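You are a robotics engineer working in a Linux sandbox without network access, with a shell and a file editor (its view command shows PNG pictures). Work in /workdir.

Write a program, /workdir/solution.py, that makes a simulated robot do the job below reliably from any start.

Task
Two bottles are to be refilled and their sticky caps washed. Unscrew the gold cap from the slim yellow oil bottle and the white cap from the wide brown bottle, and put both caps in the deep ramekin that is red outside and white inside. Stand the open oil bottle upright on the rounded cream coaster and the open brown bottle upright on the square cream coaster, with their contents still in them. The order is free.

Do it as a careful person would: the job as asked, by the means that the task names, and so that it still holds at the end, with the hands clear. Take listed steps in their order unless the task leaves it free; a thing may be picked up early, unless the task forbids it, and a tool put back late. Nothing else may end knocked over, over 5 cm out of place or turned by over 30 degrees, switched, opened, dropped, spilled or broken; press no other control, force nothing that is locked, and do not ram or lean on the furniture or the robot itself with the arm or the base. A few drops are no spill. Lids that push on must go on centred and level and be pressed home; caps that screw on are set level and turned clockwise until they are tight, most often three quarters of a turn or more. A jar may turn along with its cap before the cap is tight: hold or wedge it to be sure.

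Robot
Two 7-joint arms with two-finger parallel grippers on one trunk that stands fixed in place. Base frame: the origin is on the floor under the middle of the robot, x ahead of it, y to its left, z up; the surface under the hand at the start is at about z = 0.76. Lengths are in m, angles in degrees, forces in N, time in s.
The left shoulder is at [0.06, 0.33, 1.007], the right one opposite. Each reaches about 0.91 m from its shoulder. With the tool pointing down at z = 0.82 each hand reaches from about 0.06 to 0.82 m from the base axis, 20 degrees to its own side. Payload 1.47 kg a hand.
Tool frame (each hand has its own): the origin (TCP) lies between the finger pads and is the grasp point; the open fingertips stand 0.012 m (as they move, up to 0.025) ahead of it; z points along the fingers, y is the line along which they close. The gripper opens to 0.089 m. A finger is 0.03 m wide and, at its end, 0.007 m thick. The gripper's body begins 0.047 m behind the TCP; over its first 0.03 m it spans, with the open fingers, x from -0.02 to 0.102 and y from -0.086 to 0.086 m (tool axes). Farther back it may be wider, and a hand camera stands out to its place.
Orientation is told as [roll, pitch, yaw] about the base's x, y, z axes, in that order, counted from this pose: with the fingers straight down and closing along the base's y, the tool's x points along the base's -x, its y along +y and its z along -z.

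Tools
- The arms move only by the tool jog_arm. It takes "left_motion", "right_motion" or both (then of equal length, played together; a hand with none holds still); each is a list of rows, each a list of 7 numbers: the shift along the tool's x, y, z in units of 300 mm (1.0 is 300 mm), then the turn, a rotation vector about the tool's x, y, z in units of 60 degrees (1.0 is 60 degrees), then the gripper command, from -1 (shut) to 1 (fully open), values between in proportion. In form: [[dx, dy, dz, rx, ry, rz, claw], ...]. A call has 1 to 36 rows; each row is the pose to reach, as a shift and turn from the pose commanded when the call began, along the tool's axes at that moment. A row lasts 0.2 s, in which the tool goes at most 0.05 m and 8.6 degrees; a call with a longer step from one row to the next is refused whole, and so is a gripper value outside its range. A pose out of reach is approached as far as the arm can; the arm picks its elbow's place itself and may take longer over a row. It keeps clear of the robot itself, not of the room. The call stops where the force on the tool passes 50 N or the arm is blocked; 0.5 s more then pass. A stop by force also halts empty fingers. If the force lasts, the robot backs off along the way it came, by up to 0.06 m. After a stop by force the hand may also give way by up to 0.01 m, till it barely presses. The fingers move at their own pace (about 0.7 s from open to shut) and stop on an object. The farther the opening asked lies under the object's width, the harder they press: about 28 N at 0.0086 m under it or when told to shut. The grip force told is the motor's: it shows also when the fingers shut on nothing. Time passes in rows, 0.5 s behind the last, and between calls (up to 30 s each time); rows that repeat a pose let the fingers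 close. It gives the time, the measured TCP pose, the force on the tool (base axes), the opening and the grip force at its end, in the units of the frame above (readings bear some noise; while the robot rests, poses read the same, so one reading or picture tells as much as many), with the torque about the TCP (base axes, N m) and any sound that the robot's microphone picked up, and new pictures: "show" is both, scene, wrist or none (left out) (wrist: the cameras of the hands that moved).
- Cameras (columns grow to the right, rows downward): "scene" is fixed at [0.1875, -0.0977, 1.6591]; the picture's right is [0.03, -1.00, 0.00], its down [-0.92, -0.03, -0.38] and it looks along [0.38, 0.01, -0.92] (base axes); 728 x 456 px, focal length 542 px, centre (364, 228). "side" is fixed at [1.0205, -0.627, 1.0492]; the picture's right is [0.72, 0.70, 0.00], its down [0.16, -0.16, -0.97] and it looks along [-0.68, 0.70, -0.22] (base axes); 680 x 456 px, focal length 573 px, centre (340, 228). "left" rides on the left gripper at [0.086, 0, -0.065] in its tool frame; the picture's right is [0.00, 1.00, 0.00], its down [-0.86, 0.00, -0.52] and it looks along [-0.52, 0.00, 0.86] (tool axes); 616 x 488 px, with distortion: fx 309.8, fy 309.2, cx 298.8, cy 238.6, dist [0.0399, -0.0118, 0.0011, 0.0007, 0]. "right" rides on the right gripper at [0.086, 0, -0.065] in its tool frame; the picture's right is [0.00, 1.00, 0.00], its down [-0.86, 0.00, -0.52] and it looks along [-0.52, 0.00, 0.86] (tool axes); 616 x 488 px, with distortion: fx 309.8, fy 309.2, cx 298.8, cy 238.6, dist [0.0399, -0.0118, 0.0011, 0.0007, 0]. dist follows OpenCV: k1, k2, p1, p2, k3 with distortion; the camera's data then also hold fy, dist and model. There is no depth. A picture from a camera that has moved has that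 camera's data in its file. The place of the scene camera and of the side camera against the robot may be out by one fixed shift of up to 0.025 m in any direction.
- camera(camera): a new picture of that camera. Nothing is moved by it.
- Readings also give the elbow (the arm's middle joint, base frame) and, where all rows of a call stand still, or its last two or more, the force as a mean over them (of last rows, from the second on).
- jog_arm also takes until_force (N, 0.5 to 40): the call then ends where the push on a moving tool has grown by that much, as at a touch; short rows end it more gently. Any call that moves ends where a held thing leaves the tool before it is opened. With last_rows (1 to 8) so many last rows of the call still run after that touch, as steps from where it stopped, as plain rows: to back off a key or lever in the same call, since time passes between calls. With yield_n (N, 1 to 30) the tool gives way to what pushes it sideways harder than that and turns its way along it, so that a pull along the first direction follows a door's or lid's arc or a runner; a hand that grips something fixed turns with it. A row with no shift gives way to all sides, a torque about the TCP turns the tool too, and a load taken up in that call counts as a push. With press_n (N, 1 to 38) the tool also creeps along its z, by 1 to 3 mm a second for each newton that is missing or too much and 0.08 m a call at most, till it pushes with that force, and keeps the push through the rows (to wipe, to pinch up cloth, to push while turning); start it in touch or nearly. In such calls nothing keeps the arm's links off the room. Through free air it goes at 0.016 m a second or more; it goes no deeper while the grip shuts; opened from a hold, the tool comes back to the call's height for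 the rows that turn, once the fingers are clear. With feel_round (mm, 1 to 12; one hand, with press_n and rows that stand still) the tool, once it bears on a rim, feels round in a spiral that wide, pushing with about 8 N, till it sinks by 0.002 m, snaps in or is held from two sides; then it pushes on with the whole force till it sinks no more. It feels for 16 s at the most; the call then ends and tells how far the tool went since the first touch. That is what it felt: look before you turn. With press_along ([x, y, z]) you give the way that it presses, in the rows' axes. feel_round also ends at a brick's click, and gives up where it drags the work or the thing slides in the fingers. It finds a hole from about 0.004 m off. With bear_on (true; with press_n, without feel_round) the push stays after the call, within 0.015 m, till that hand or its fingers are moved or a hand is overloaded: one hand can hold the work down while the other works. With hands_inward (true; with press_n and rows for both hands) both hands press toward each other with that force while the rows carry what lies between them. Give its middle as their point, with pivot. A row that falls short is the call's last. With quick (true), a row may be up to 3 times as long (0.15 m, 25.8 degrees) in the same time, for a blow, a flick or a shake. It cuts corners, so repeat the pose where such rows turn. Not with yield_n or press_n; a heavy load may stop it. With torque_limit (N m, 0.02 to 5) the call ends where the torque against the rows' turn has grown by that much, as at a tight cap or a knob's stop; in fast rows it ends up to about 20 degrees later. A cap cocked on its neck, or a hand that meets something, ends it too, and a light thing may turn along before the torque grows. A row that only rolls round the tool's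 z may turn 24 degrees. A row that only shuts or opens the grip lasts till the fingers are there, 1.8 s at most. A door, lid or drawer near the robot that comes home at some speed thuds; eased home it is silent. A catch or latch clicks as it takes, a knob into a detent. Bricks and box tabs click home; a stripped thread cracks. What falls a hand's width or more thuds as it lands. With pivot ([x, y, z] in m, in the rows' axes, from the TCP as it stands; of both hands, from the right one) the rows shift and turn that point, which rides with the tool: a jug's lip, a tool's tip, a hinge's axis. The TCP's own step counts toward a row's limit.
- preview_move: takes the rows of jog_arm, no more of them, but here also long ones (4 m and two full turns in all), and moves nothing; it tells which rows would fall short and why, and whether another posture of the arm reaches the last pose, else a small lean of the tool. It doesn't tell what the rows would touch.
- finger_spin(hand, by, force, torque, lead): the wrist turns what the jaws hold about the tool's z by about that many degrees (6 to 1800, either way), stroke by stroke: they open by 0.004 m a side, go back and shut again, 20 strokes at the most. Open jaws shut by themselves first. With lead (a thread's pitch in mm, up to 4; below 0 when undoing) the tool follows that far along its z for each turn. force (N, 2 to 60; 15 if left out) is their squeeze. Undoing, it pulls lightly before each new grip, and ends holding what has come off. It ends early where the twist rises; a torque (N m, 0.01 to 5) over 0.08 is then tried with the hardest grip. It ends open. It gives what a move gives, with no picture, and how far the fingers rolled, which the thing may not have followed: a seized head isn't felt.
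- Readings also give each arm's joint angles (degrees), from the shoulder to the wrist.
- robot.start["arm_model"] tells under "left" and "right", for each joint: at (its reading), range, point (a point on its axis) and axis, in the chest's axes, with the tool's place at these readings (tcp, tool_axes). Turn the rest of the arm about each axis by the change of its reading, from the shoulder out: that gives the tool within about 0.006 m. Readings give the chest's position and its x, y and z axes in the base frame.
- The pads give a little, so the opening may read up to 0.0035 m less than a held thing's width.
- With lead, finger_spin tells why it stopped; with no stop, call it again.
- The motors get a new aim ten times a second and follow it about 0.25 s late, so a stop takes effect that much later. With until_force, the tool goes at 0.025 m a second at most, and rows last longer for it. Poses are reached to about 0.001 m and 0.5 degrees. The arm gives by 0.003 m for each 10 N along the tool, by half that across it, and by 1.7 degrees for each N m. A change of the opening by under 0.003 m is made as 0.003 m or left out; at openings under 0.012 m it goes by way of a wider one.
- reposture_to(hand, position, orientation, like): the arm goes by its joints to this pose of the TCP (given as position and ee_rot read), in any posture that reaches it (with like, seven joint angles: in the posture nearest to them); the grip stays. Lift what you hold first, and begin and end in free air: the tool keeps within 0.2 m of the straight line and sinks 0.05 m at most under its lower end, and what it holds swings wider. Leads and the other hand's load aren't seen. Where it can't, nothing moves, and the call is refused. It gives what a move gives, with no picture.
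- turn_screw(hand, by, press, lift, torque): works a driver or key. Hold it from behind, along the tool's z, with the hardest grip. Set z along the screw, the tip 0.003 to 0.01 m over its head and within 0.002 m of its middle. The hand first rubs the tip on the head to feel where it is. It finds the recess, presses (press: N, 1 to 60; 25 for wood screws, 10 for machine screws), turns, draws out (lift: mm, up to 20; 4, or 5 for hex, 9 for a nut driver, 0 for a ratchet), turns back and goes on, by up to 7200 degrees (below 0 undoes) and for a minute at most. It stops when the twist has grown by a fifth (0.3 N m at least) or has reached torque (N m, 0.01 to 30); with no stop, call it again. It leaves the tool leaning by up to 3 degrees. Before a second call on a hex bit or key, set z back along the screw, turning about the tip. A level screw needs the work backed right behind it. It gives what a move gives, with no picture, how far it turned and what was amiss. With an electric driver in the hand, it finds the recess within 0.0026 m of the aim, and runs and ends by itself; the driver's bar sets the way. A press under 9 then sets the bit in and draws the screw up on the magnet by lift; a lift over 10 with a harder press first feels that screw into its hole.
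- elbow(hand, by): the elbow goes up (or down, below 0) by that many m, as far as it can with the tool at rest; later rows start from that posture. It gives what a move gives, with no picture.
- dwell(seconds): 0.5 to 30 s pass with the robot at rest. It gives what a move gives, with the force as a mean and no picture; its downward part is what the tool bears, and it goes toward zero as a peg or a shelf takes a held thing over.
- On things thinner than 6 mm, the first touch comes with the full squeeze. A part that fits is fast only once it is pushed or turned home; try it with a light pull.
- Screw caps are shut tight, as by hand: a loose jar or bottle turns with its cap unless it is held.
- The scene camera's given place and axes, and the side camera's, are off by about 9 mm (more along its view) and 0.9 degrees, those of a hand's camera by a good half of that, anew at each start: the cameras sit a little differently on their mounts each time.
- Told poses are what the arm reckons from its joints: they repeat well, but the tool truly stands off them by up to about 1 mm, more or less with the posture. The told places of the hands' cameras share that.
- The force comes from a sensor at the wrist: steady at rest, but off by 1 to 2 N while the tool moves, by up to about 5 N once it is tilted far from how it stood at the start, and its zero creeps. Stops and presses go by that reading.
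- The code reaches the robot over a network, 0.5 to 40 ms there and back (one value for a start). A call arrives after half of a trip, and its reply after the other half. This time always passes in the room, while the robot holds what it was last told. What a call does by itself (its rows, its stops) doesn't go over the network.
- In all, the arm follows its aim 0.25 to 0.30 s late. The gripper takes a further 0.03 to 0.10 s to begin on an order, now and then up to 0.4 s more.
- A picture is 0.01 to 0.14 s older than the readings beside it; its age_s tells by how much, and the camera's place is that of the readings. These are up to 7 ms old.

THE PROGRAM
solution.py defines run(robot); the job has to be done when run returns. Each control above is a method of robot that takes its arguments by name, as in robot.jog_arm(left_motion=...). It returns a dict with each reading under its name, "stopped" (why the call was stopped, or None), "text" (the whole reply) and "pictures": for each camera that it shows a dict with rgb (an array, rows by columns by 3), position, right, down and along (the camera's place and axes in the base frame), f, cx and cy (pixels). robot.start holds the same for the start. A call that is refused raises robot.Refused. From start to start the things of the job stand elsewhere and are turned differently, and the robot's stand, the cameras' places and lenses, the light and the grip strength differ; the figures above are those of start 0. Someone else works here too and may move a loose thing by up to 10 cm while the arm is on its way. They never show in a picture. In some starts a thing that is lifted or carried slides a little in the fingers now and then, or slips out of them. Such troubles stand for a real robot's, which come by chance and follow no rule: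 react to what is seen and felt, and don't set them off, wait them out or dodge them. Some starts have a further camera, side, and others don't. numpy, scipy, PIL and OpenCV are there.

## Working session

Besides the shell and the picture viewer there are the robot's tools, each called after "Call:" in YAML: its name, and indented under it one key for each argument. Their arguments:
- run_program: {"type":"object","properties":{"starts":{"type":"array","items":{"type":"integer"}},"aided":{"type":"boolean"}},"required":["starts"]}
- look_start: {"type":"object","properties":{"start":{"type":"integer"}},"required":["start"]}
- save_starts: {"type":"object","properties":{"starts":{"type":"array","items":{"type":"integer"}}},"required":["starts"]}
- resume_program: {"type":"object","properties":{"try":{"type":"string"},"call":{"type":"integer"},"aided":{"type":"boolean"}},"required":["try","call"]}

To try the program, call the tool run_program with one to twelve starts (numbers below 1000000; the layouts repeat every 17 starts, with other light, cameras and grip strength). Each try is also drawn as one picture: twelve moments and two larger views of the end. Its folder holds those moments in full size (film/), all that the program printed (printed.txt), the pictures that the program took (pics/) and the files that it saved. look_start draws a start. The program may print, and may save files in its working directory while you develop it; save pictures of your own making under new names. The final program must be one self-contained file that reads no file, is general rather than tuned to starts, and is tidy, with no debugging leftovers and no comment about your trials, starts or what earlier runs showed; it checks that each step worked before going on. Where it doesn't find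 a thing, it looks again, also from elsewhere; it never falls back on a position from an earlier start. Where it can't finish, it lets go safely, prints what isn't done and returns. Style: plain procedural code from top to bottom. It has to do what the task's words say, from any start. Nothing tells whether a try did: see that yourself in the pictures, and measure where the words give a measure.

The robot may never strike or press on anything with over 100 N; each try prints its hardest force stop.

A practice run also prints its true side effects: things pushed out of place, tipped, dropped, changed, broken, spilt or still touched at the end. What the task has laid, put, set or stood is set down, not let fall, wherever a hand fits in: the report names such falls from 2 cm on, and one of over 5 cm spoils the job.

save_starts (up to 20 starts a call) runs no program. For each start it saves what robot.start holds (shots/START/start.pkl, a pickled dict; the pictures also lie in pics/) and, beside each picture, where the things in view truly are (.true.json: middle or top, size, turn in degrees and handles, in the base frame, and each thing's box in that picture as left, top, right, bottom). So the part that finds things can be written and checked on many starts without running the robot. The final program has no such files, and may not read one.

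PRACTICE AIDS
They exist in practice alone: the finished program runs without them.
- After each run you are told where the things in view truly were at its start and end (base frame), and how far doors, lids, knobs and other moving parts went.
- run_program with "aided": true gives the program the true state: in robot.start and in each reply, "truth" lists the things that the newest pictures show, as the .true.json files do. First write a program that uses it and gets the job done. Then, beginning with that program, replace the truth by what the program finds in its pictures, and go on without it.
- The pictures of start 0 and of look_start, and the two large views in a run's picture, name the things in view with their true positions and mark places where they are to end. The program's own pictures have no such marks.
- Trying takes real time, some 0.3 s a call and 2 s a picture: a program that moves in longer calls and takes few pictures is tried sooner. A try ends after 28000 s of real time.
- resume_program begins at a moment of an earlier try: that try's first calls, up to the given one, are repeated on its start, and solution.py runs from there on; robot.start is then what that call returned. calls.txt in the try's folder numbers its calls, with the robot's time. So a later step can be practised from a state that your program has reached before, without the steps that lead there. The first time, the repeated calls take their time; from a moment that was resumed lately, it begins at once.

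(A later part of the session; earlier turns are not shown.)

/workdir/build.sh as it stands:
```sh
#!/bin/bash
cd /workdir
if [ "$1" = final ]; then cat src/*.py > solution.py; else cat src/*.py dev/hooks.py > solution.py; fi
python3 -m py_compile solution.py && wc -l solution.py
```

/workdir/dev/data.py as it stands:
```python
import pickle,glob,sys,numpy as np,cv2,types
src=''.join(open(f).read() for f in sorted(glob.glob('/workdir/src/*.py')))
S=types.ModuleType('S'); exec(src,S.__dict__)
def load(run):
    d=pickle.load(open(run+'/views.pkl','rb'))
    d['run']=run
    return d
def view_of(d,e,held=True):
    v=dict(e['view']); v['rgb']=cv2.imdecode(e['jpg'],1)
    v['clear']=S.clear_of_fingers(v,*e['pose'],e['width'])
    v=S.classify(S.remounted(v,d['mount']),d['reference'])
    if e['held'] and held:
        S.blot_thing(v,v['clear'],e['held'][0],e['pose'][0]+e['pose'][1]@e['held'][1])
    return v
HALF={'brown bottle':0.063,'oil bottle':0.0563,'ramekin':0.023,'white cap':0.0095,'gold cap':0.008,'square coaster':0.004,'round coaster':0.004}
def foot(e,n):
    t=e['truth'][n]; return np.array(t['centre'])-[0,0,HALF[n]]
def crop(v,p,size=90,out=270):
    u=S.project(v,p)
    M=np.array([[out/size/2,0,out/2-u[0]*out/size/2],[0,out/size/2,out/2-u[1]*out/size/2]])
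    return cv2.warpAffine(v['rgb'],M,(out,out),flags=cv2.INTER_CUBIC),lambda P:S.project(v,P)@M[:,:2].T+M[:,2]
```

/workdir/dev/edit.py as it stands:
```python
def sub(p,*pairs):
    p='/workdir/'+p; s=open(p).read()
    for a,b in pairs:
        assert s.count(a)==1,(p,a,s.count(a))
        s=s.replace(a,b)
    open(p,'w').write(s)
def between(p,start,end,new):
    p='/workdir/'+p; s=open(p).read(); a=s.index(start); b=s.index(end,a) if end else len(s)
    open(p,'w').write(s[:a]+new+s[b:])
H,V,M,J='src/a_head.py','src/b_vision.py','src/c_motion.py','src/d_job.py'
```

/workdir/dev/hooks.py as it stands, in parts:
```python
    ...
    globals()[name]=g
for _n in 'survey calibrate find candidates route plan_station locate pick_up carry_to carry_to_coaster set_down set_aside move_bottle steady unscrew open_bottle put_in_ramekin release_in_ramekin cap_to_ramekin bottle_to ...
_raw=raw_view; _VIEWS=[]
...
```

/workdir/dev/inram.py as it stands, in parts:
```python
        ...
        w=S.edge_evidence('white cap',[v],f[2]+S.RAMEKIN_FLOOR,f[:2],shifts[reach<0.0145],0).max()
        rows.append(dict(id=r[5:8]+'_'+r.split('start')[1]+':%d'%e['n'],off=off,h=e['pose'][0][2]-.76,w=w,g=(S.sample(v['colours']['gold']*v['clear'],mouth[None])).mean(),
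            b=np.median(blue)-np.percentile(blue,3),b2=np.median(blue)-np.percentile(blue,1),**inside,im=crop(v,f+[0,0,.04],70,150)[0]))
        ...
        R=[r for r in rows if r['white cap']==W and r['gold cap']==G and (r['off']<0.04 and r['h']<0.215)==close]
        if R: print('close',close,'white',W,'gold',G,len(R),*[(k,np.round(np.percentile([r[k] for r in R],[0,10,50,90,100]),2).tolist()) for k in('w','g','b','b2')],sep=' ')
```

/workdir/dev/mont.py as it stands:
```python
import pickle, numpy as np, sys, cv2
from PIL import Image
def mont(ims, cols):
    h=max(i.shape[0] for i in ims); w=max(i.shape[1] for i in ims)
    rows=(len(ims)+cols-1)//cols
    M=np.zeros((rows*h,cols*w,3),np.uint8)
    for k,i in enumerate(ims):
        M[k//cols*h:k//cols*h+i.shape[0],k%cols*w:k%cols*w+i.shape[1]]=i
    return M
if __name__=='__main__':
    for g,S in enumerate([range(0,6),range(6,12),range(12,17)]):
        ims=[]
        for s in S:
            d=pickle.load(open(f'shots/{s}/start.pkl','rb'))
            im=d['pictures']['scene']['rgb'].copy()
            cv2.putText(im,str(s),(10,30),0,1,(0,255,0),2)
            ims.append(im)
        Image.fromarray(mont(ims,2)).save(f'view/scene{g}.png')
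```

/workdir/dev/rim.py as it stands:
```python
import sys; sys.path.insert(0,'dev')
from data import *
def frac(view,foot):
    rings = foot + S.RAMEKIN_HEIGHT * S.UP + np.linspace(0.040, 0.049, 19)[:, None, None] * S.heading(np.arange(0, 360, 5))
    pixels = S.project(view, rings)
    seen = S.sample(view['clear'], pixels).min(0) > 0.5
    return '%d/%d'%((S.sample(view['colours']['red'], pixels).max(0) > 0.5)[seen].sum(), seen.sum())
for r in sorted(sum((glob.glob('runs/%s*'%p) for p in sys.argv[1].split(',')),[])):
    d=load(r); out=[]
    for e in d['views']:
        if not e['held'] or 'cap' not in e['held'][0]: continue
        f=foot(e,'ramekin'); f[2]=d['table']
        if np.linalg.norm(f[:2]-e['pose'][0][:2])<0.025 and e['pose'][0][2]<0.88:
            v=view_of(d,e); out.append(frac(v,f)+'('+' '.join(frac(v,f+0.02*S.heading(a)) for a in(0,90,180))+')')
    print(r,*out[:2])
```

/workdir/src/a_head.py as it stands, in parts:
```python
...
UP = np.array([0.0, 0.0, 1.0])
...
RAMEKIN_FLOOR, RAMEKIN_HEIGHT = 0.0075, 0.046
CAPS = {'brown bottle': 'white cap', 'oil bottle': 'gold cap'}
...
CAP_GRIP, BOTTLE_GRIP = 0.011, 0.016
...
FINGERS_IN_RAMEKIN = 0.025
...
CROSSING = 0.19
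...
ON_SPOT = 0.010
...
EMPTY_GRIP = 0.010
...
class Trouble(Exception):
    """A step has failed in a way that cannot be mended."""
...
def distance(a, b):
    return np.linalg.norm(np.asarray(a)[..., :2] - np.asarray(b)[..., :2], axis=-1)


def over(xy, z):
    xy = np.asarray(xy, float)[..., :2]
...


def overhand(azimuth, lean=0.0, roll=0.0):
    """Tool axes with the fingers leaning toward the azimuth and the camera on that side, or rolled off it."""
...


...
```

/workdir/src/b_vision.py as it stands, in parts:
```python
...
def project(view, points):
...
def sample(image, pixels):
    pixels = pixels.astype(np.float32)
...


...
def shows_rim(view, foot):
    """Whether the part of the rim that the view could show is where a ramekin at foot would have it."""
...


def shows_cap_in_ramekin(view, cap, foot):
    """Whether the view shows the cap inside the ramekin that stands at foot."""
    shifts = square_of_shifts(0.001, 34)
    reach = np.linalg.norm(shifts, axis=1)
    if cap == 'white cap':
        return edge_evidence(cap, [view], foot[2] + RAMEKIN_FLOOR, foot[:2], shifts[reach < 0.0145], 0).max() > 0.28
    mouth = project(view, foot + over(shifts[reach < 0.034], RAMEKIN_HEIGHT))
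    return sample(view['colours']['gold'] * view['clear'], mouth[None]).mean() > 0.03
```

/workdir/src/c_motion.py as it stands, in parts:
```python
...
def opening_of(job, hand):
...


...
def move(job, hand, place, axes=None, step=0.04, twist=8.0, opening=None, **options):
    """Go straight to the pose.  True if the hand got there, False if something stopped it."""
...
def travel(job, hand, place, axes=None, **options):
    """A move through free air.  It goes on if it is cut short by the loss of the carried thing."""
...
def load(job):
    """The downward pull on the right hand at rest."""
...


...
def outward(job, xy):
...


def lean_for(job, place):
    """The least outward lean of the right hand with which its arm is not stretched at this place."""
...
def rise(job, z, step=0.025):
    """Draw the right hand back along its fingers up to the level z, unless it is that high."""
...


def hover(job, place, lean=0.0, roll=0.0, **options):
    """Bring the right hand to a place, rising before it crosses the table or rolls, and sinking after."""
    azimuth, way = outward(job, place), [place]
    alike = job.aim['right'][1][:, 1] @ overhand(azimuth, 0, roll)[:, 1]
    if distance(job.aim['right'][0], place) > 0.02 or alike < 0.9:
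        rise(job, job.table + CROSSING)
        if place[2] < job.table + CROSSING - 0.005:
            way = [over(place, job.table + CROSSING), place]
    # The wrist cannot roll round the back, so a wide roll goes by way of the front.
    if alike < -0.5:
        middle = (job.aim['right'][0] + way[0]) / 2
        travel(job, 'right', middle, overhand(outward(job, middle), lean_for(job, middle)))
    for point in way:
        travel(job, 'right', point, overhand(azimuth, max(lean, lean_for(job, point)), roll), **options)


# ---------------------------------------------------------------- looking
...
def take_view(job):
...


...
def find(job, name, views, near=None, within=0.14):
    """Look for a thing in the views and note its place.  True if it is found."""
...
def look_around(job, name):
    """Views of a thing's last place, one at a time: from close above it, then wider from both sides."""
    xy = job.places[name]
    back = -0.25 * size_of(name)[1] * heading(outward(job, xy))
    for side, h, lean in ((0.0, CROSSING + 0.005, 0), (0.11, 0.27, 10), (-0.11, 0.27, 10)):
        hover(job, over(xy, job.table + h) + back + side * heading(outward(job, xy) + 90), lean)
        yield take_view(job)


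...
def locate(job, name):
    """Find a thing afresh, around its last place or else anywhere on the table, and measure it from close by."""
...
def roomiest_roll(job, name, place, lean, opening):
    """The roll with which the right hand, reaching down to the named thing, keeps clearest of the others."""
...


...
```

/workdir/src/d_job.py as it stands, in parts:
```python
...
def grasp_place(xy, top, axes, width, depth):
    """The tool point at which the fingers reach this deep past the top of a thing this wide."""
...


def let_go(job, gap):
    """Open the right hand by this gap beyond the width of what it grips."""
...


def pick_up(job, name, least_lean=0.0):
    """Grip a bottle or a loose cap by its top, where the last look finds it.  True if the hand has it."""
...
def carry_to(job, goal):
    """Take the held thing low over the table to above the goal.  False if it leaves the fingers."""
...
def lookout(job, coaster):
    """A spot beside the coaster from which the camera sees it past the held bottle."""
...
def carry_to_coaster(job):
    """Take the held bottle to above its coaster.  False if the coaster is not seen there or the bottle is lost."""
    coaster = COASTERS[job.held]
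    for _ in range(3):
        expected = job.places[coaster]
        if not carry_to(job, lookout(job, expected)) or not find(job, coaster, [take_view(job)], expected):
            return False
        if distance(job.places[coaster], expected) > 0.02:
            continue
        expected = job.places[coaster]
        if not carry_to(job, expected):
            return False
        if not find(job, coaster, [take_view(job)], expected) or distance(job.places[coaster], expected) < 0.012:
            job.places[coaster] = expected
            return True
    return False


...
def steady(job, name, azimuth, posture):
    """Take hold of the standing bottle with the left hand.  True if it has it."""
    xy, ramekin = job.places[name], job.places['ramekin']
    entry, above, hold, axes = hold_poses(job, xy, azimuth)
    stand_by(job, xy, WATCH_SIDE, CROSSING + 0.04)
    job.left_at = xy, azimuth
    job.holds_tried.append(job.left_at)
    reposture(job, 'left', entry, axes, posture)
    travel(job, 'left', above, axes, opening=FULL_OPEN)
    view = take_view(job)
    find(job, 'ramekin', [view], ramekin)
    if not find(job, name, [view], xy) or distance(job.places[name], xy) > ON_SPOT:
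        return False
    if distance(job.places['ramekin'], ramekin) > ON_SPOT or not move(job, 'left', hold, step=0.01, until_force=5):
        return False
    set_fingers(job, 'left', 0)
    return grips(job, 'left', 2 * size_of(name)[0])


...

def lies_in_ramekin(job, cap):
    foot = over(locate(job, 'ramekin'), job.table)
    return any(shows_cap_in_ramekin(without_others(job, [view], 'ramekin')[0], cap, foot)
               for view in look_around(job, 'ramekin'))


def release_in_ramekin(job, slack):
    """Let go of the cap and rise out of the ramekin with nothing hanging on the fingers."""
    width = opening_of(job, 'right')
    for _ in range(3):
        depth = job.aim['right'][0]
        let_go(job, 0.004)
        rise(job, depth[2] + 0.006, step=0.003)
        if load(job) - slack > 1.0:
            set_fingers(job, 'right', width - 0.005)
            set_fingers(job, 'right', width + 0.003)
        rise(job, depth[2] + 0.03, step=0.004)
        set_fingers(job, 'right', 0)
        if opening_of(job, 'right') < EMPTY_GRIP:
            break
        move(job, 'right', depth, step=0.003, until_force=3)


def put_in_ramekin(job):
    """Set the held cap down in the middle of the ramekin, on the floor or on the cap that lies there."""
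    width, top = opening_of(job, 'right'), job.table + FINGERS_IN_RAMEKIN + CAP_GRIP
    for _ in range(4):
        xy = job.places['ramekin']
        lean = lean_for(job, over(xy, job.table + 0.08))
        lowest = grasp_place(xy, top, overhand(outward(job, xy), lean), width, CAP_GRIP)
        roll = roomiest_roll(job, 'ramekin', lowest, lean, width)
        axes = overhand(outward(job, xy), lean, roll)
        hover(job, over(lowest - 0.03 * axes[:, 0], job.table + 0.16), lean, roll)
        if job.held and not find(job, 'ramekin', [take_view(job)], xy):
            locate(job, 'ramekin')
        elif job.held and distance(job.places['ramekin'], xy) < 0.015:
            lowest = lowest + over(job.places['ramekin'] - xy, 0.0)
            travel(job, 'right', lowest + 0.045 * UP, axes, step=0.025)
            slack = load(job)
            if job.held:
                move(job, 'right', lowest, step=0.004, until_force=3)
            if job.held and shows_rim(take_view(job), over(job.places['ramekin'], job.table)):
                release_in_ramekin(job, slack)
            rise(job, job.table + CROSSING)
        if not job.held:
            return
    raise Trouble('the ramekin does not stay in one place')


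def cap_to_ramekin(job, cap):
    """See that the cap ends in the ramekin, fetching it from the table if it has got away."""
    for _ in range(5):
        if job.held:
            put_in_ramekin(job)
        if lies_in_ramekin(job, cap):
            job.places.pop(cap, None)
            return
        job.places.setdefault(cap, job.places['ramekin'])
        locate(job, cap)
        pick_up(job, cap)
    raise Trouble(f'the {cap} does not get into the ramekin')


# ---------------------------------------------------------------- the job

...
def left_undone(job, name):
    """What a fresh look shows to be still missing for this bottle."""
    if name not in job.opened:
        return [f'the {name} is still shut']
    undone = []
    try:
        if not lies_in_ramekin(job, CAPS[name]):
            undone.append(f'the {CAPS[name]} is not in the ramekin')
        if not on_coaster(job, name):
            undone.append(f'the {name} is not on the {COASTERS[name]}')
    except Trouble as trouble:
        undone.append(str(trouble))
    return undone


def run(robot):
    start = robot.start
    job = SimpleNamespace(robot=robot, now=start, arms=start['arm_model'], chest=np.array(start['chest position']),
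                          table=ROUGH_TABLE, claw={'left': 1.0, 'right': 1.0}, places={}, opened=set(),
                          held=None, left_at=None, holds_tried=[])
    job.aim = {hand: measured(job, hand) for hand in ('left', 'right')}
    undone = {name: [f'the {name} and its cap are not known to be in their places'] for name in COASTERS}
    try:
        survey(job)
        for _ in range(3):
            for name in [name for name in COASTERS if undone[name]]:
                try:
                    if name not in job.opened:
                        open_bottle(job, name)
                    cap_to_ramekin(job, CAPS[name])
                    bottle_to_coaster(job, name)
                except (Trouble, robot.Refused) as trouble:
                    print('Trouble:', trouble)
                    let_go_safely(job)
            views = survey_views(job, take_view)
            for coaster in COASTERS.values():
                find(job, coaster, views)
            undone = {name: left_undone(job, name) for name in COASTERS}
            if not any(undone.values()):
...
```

```bash
cd /workdir && python3 dev/inram.py 008,010,011
```

```text
close True white 0 gold 1 5 ('w', [0.19, 0.19, 0.21, 0.24, 0.24]) ('g', [0.0, 0.0, 0.06, 0.09, 0.09]) ('b', [0.13, 0.24, 0.6, 0.7, 0.7]) ('b2', [0.28, 0.37, 0.68, 0.73, 0.74])
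close True white 1 gold 0 5 ('w', [0.35, 0.37, 0.44, 0.44, 0.44]) ('g', [0.0, 0.0, 0.0, 0.0, 0.0]) ('b', [0.05, 0.06, 0.08, 0.1, 0.11]) ('b2', [0.08, 0.09, 0.12, 0.13, 0.14])
close True white 1 gold 1 14 ('w', [0.32, 0.34, 0.37, 0.41, 0.42]) ('g', [0.0, 0.0, 0.08, 0.1, 0.1]) ('b', [0.08, 0.14, 0.67, 0.68, 0.69]) ('b2', [0.13, 0.34, 0.7, 0.7, 0.71])
close False white 0 gold 0 56 ('w', [0.13, 0.15, 0.19, 0.24, 0.26]) ('g', [0.0, 0.0, 0.0, 0.0, 0.0]) ('b', [0.03, 0.03, 0.06, 0.08, 0.18]) ('b2', [0.03, 0.04, 0.07, 0.1, 0.18])
close False white 0 gold 1 12 ('w', [0.18, 0.22, 0.23, 0.26, 0.26]) ('g', [0.0, 0.0, 0.02, 0.08, 0.09]) ('b', [0.09, 0.17, 0.44, 0.62, 0.71]) ('b2', [0.19, 0.35, 0.5, 0.63, 0.74])
close False white 1 gold 0 102 ('w', [0.32, 0.38, 0.49, 0.54, 0.56]) ('g', [0.0, 0.0, 0.0, 0.0, 0.0]) ('b', [0.04, 0.06, 0.08, 0.1, 0.12]) ('b2', [0.04, 0.07, 0.09, 0.12, 0.15])
close False white 1 gold 1 55 ('w', [0.26, 0.37, 0.4, 0.5, 0.54]) ('g', [0.0, 0.0, 0.03, 0.09, 0.1]) ('b', [0.08, 0.09, 0.49, 0.71, 0.79]) ('b2', [0.09, 0.16, 0.57, 0.72, 0.81])
```

```bash
cd /workdir && python3 - <<'E'
import sys; sys.path.insert(0,'dev')
import pickle,cv2,numpy as np
from mont import mont
from PIL import Image
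rows=pickle.load(open('dev/inram.pkl','rb'))
R=sorted([r for r in rows if r['gold cap']],key=lambda r:r['b2'])[:24]+sorted([r for r in rows if not r['gold cap']],key=lambda r:-r['b2'])[:8]
ims=[]
for r in R:
    im=r['im'].copy(); cv2.putText(im,r['id'],(2,14),0,.5,(0,255,0),1); cv2.putText(im,'%.2f %.2f'%(r['b2'],r['off']),(2,144),0,.5,(0,255,0),1); ims.append(im)
Image.fromarray(mont(ims,8)).save('view/a.png')
E
```

```text
(no output)
```

View /workdir/view/a.png

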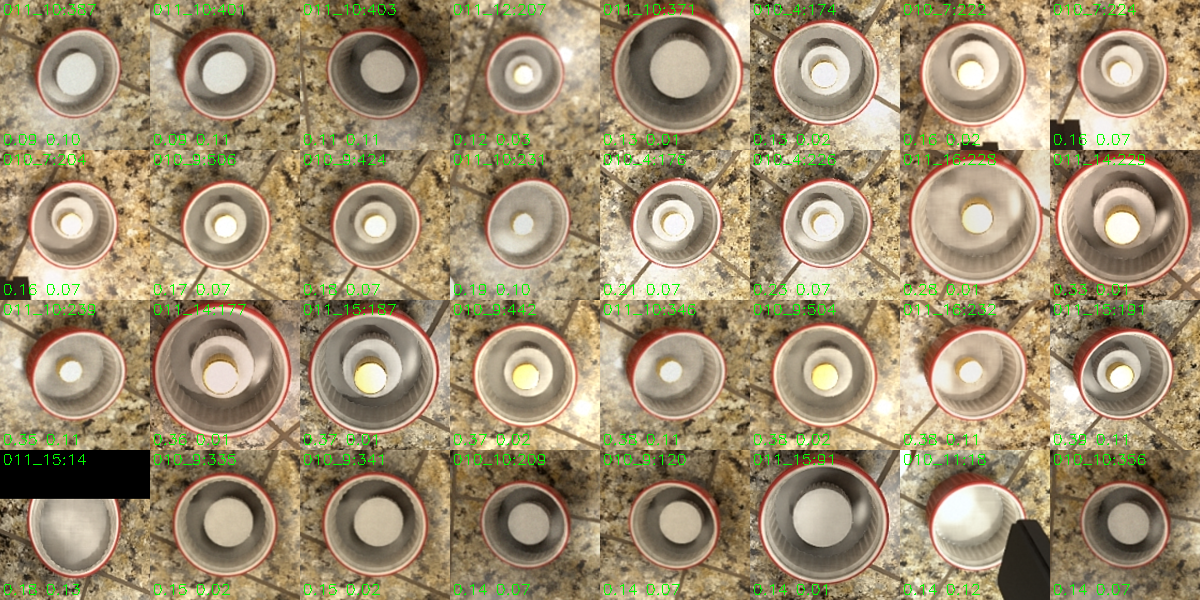

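```bash
cd /workdir && sed -i "s/        rows.append(dict(id=/        ge=max(S.edge_evidence('gold cap',[v],f[2]+S.RAMEKIN_FLOOR+z,f[:2],shifts[reach<0.026],0).max() for z in(0,0.019)); w2=S.edge_evidence('white cap',[v],f[2]+S.RAMEKIN_FLOOR+.016,f[:2],shifts[reach<0.0145],0).max()\n        rows.append(dict(ge=ge,w2=w2,id=/; s/for k in('w','g','b','b2')/for k in('w','w2','ge','b2')/" dev/inram.py && time python3 dev/inram.py 008,010,011
```

```text
close True white 0 gold 1 5 ('w', [0.19, 0.19, 0.21, 0.24, 0.24]) ('w2', [0.15, 0.15, 0.18, 0.22, 0.23]) ('ge', [0.27, 0.29, 0.34, 0.35, 0.36]) ('b2', [0.28, 0.37, 0.68, 0.73, 0.74])
close True white 1 gold 0 5 ('w', [0.35, 0.37, 0.44, 0.44, 0.44]) ('w2', [0.23, 0.24, 0.26, 0.28, 0.29]) ('ge', [0.21, 0.21, 0.21, 0.22, 0.22]) ('b2', [0.08, 0.09, 0.12, 0.13, 0.14])
close True white 1 gold 1 14 ('w', [0.32, 0.34, 0.37, 0.41, 0.42]) ('w2', [0.21, 0.22, 0.22, 0.24, 0.27]) ('ge', [0.21, 0.35, 0.39, 0.41, 0.41]) ('b2', [0.13, 0.34, 0.7, 0.7, 0.71])
close False white 0 gold 0 56 ('w', [0.13, 0.15, 0.19, 0.24, 0.26]) ('w2', [0.12, 0.15, 0.18, 0.23, 0.25]) ('ge', [0.13, 0.15, 0.18, 0.21, 0.22]) ('b2', [0.03, 0.04, 0.07, 0.1, 0.18])
close False white 0 gold 1 12 ('w', [0.18, 0.22, 0.23, 0.26, 0.26]) ('w2', [0.16, 0.17, 0.2, 0.23, 0.24]) ('ge', [0.28, 0.33, 0.35, 0.36, 0.39]) ('b2', [0.19, 0.35, 0.5, 0.63, 0.74])
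close False white 1 gold 0 102 ('w', [0.32, 0.38, 0.49, 0.54, 0.56]) ('w2', [0.22, 0.25, 0.33, 0.37, 0.43]) ('ge', [0.2, 0.21, 0.23, 0.25, 0.29]) ('b2', [0.04, 0.07, 0.09, 0.12, 0.15])
close False white 1 gold 1 55 ('w', [0.26, 0.37, 0.4, 0.5, 0.54]) ('w2', [0.2, 0.26, 0.31, 0.37, 0.4]) ('ge', [0.23, 0.28, 0.36, 0.42, 0.45]) ('b2', [0.09, 0.16, 0.57, 0.72, 0.81])
real	0m38.143s
user	0m38.605s
sys	0m2.344s
```

```bash
cd /workdir && cp -r src src_v3 && python3 - <<'E'
import sys; sys.path.insert(0,'dev')
from edit import *
sub(V,("""    mouth = project(view, foot + over(shifts[reach < 0.034], RAMEKIN_HEIGHT))
    return sample(view['colours']['gold'] * view['clear'], mouth[None]).mean() > 0.03
""","""    # Glare can bleach all of the gold cap but its edge.
    mouth = project(view, foot + over(shifts[reach < 0.034], RAMEKIN_HEIGHT))[None]
    blue = sample(view['tones'], mouth)[..., 2]
    return sample(view['clear'], mouth).min() > 0.5 and np.median(blue) - np.percentile(blue, 1) > 0.42
"""))
sub(M,("""    for point in way:
        travel(job, 'right', point, overhand(azimuth, max(lean, lean_for(job, point)), roll), **options)
""","""    for point in way:
        care = dict(until_force=6) if point[2] < job.table + CROSSING - 0.04 else {}
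        travel(job, 'right', point, overhand(azimuth, max(lean, lean_for(job, point)), roll), **care, **options)
"""))
sub(J,("""        if not carry_to(job, lookout(job, expected)) or not find(job, coaster, [take_view(job)], expected):
            return False
""","""        if not carry_to(job, lookout(job, expected)):
            return False
        # A coaster that was missed from here before, and yet was in its place, is taken to be there still.
        if not find(job, coaster, [take_view(job)], expected) and distance(expected, job.missed_at) > ON_SPOT:
            job.missed_at = expected
            return False
"""),
("""    xy, ramekin = job.places[name], job.places['ramekin']
""","""    xy = job.places[name]
"""),
("""    view = take_view(job)
    find(job, 'ramekin', [view], ramekin)
    if not find(job, name, [view], xy) or distance(job.places[name], xy) > ON_SPOT:
        return False
    if distance(job.places['ramekin'], ramekin) > ON_SPOT or not move(job, 'left', hold, step=0.01, until_force=5):
        return False
""","""    if not find(job, name, [take_view(job)], xy) or distance(job.places[name], xy) > ON_SPOT:
        return False
    if not move(job, 'left', hold, step=0.01, until_force=5):
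        return False
"""),
("""def lies_in_ramekin(job, cap):
    foot = over(locate(job, 'ramekin'), job.table)
""","""def seen_in_ramekin(job, cap):
    foot = over(job.places['ramekin'], job.table)
"""),
("""    \"\"\"Let go of the cap and rise out of the ramekin with nothing hanging on the fingers.\"\"\"
""","""    \"\"\"Let go of the cap and rise.  True once nothing hangs on the fingers.\"\"\"
"""),
("""        if opening_of(job, 'right') < EMPTY_GRIP:
            break
        move(job, 'right', depth, step=0.003, until_force=3)
""","""        if opening_of(job, 'right') < EMPTY_GRIP:
            return True
        move(job, 'right', depth, step=0.003, until_force=3)
    let_go(job, 0.004)
    return False
"""))
between(J,"def put_in_ramekin(job):","# ---------------------------------------------------------------- the job",'''def put_in_ramekin(job):
    """Set the held cap down in the ramekin, on the floor or on the cap that lies there.  False if it gets away."""
    width, top = opening_of(job, 'right'), job.table + FINGERS_IN_RAMEKIN + CAP_GRIP
    for _ in range(4):
        xy, placed = job.places['ramekin'], False
        lean = lean_for(job, over(xy, job.table + 0.08))
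        lowest = grasp_place(xy, top, overhand(outward(job, xy), lean), width, CAP_GRIP)
        roll = roomiest_roll(job, 'ramekin', lowest, lean, width)
        axes = overhand(outward(job, xy), lean, roll)
        hover(job, over(lowest - 0.03 * axes[:, 0], job.table + 0.16), lean, roll)
        if job.held and not find(job, 'ramekin', [take_view(job)], xy):
            locate(job, 'ramekin')
        elif job.held and distance(job.places['ramekin'], xy) < 0.015:
            lowest = lowest + over(job.places['ramekin'] - xy, 0.0)
            travel(job, 'right', lowest + 0.045 * UP, axes, step=0.025)
            slack = load(job)
            if job.held and shows_rim(take_view(job), over(job.places['ramekin'], job.table)):
                move(job, 'right', lowest, step=0.004, until_force=3)
                if job.held and job.aim['right'][0][2] < lowest[2] + 0.022:
                    placed = release_in_ramekin(job, slack)
            rise(job, job.table + CROSSING)
        if not job.held:
            return placed
    raise Trouble('the ramekin does not stay in one place')


def cap_to_ramekin(job, cap):
    """See that the cap ends in the ramekin, fetching it from the table if it has got away."""
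    for _ in range(5):
        placed = job.held and put_in_ramekin(job)
        spot = job.places['ramekin']
        unmoved = distance(locate(job, 'ramekin'), spot) < ON_SPOT
        if (placed and unmoved) or seen_in_ramekin(job, cap):
            job.places.pop(cap, None)
            job.in_ramekin.add(cap)
            return
        job.places.setdefault(cap, spot)
        locate(job, cap)
        pick_up(job, cap)
    raise Trouble(f'the {cap} does not get into the ramekin')


''')
sub(J,("""    undone = []
    try:
        if not lies_in_ramekin(job, CAPS[name]):
            undone.append(f'the {CAPS[name]} is not in the ramekin')
""","""    undone = [] if CAPS[name] in job.in_ramekin else [f'the {CAPS[name]} is not in the ramekin']
    try:
"""),
("""                          held=None, left_at=None, holds_tried=[])""","""                          in_ramekin=set(), held=None, left_at=None, holds_tried=[], missed_at=np.zeros(2))"""),
("""                    cap_to_ramekin(job, CAPS[name])
""","""                    if CAPS[name] not in job.in_ramekin:
                        cap_to_ramekin(job, CAPS[name])
"""))
s=open('dev/hooks.py').read().replace('lies_in_ramekin','seen_in_ramekin'); open('dev/hooks.py','w').write(s)
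E
./build.sh; grep -n "def frac" -A6 dev/rim.py | head -3; python3 - <<'E'
import sys; sys.path.insert(0,'/workdir/dev')
import os; os.chdir('/workdir')
from data import *
for r in sorted(glob.glob('runs/008*')+glob.glob('runs/010*')):
    d=load(r); out=[]
    for e in d['views']:
        if not e['held'] or 'cap' not in e['held'][0]: continue
        f=foot(e,'ramekin'); f[2]=d['table']
        if np.linalg.norm(f[:2]-e['pose'][0][:2])<0.045: out.append('%.3f'%(e['pose'][0][2]-.76))
    print(r,out[:6])
E
```

```text
1319 solution.py
3:def frac(view,foot):
4-    rings = foot + S.RAMEKIN_HEIGHT * S.UP + np.linspace(0.040, 0.049, 19)[:, None, None] * S.heading(np.arange(0, 360, 5))
5-    pixels = S.project(view, rings)
runs/008_start0 ['0.159', '0.158']
runs/008_start1 ['0.158', '0.159']
runs/008_start2 ['0.159', '0.161']
runs/008_start3 ['0.160', '0.159']
runs/010_start10 ['0.158', '0.092', '0.157', '0.239', '0.158', '0.238']
runs/010_start11 ['0.161', '0.094', '0.161', '0.240', '0.160', '0.240']
runs/010_start4 ['0.160', '0.092', '0.159', '0.094']
runs/010_start5 ['0.160', '0.093', '0.159', '0.240', '0.159', '0.239']
runs/010_start6 ['0.159', '0.239', '0.160', '0.239', '0.160', '0.238']
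runs/010_start7 ['0.159', '0.090', '0.157', '0.093']
runs/010_start8 ['0.160', '0.240', '0.160', '0.240', '0.159', '0.241']
runs/010_start9 ['0.160', '0.093', '0.161', '0.239', '0.161', '0.241']
```

```bash
cd /workdir && python3 dev/rim.py 010
```

```text
runs/010_start10 32/32(10/42 12/41 2/21)
runs/010_start11 39/39(15/49 11/41 7/28)
runs/010_start4 33/33(18/43 13/41 4/20) 41/41(21/48 13/47 6/32)
runs/010_start5 41/41(17/51 10/42 7/30)
runs/010_start6 39/39(11/48 8/37 5/29)
runs/010_start7 31/31(9/41 8/40 7/21) 38/43(11/47 10/43 2/27)
runs/010_start8 34/34(16/46 12/43 6/23)
runs/010_start9 31/31(17/41 12/43 3/21) 40/40(20/47 12/47 7/32)
```

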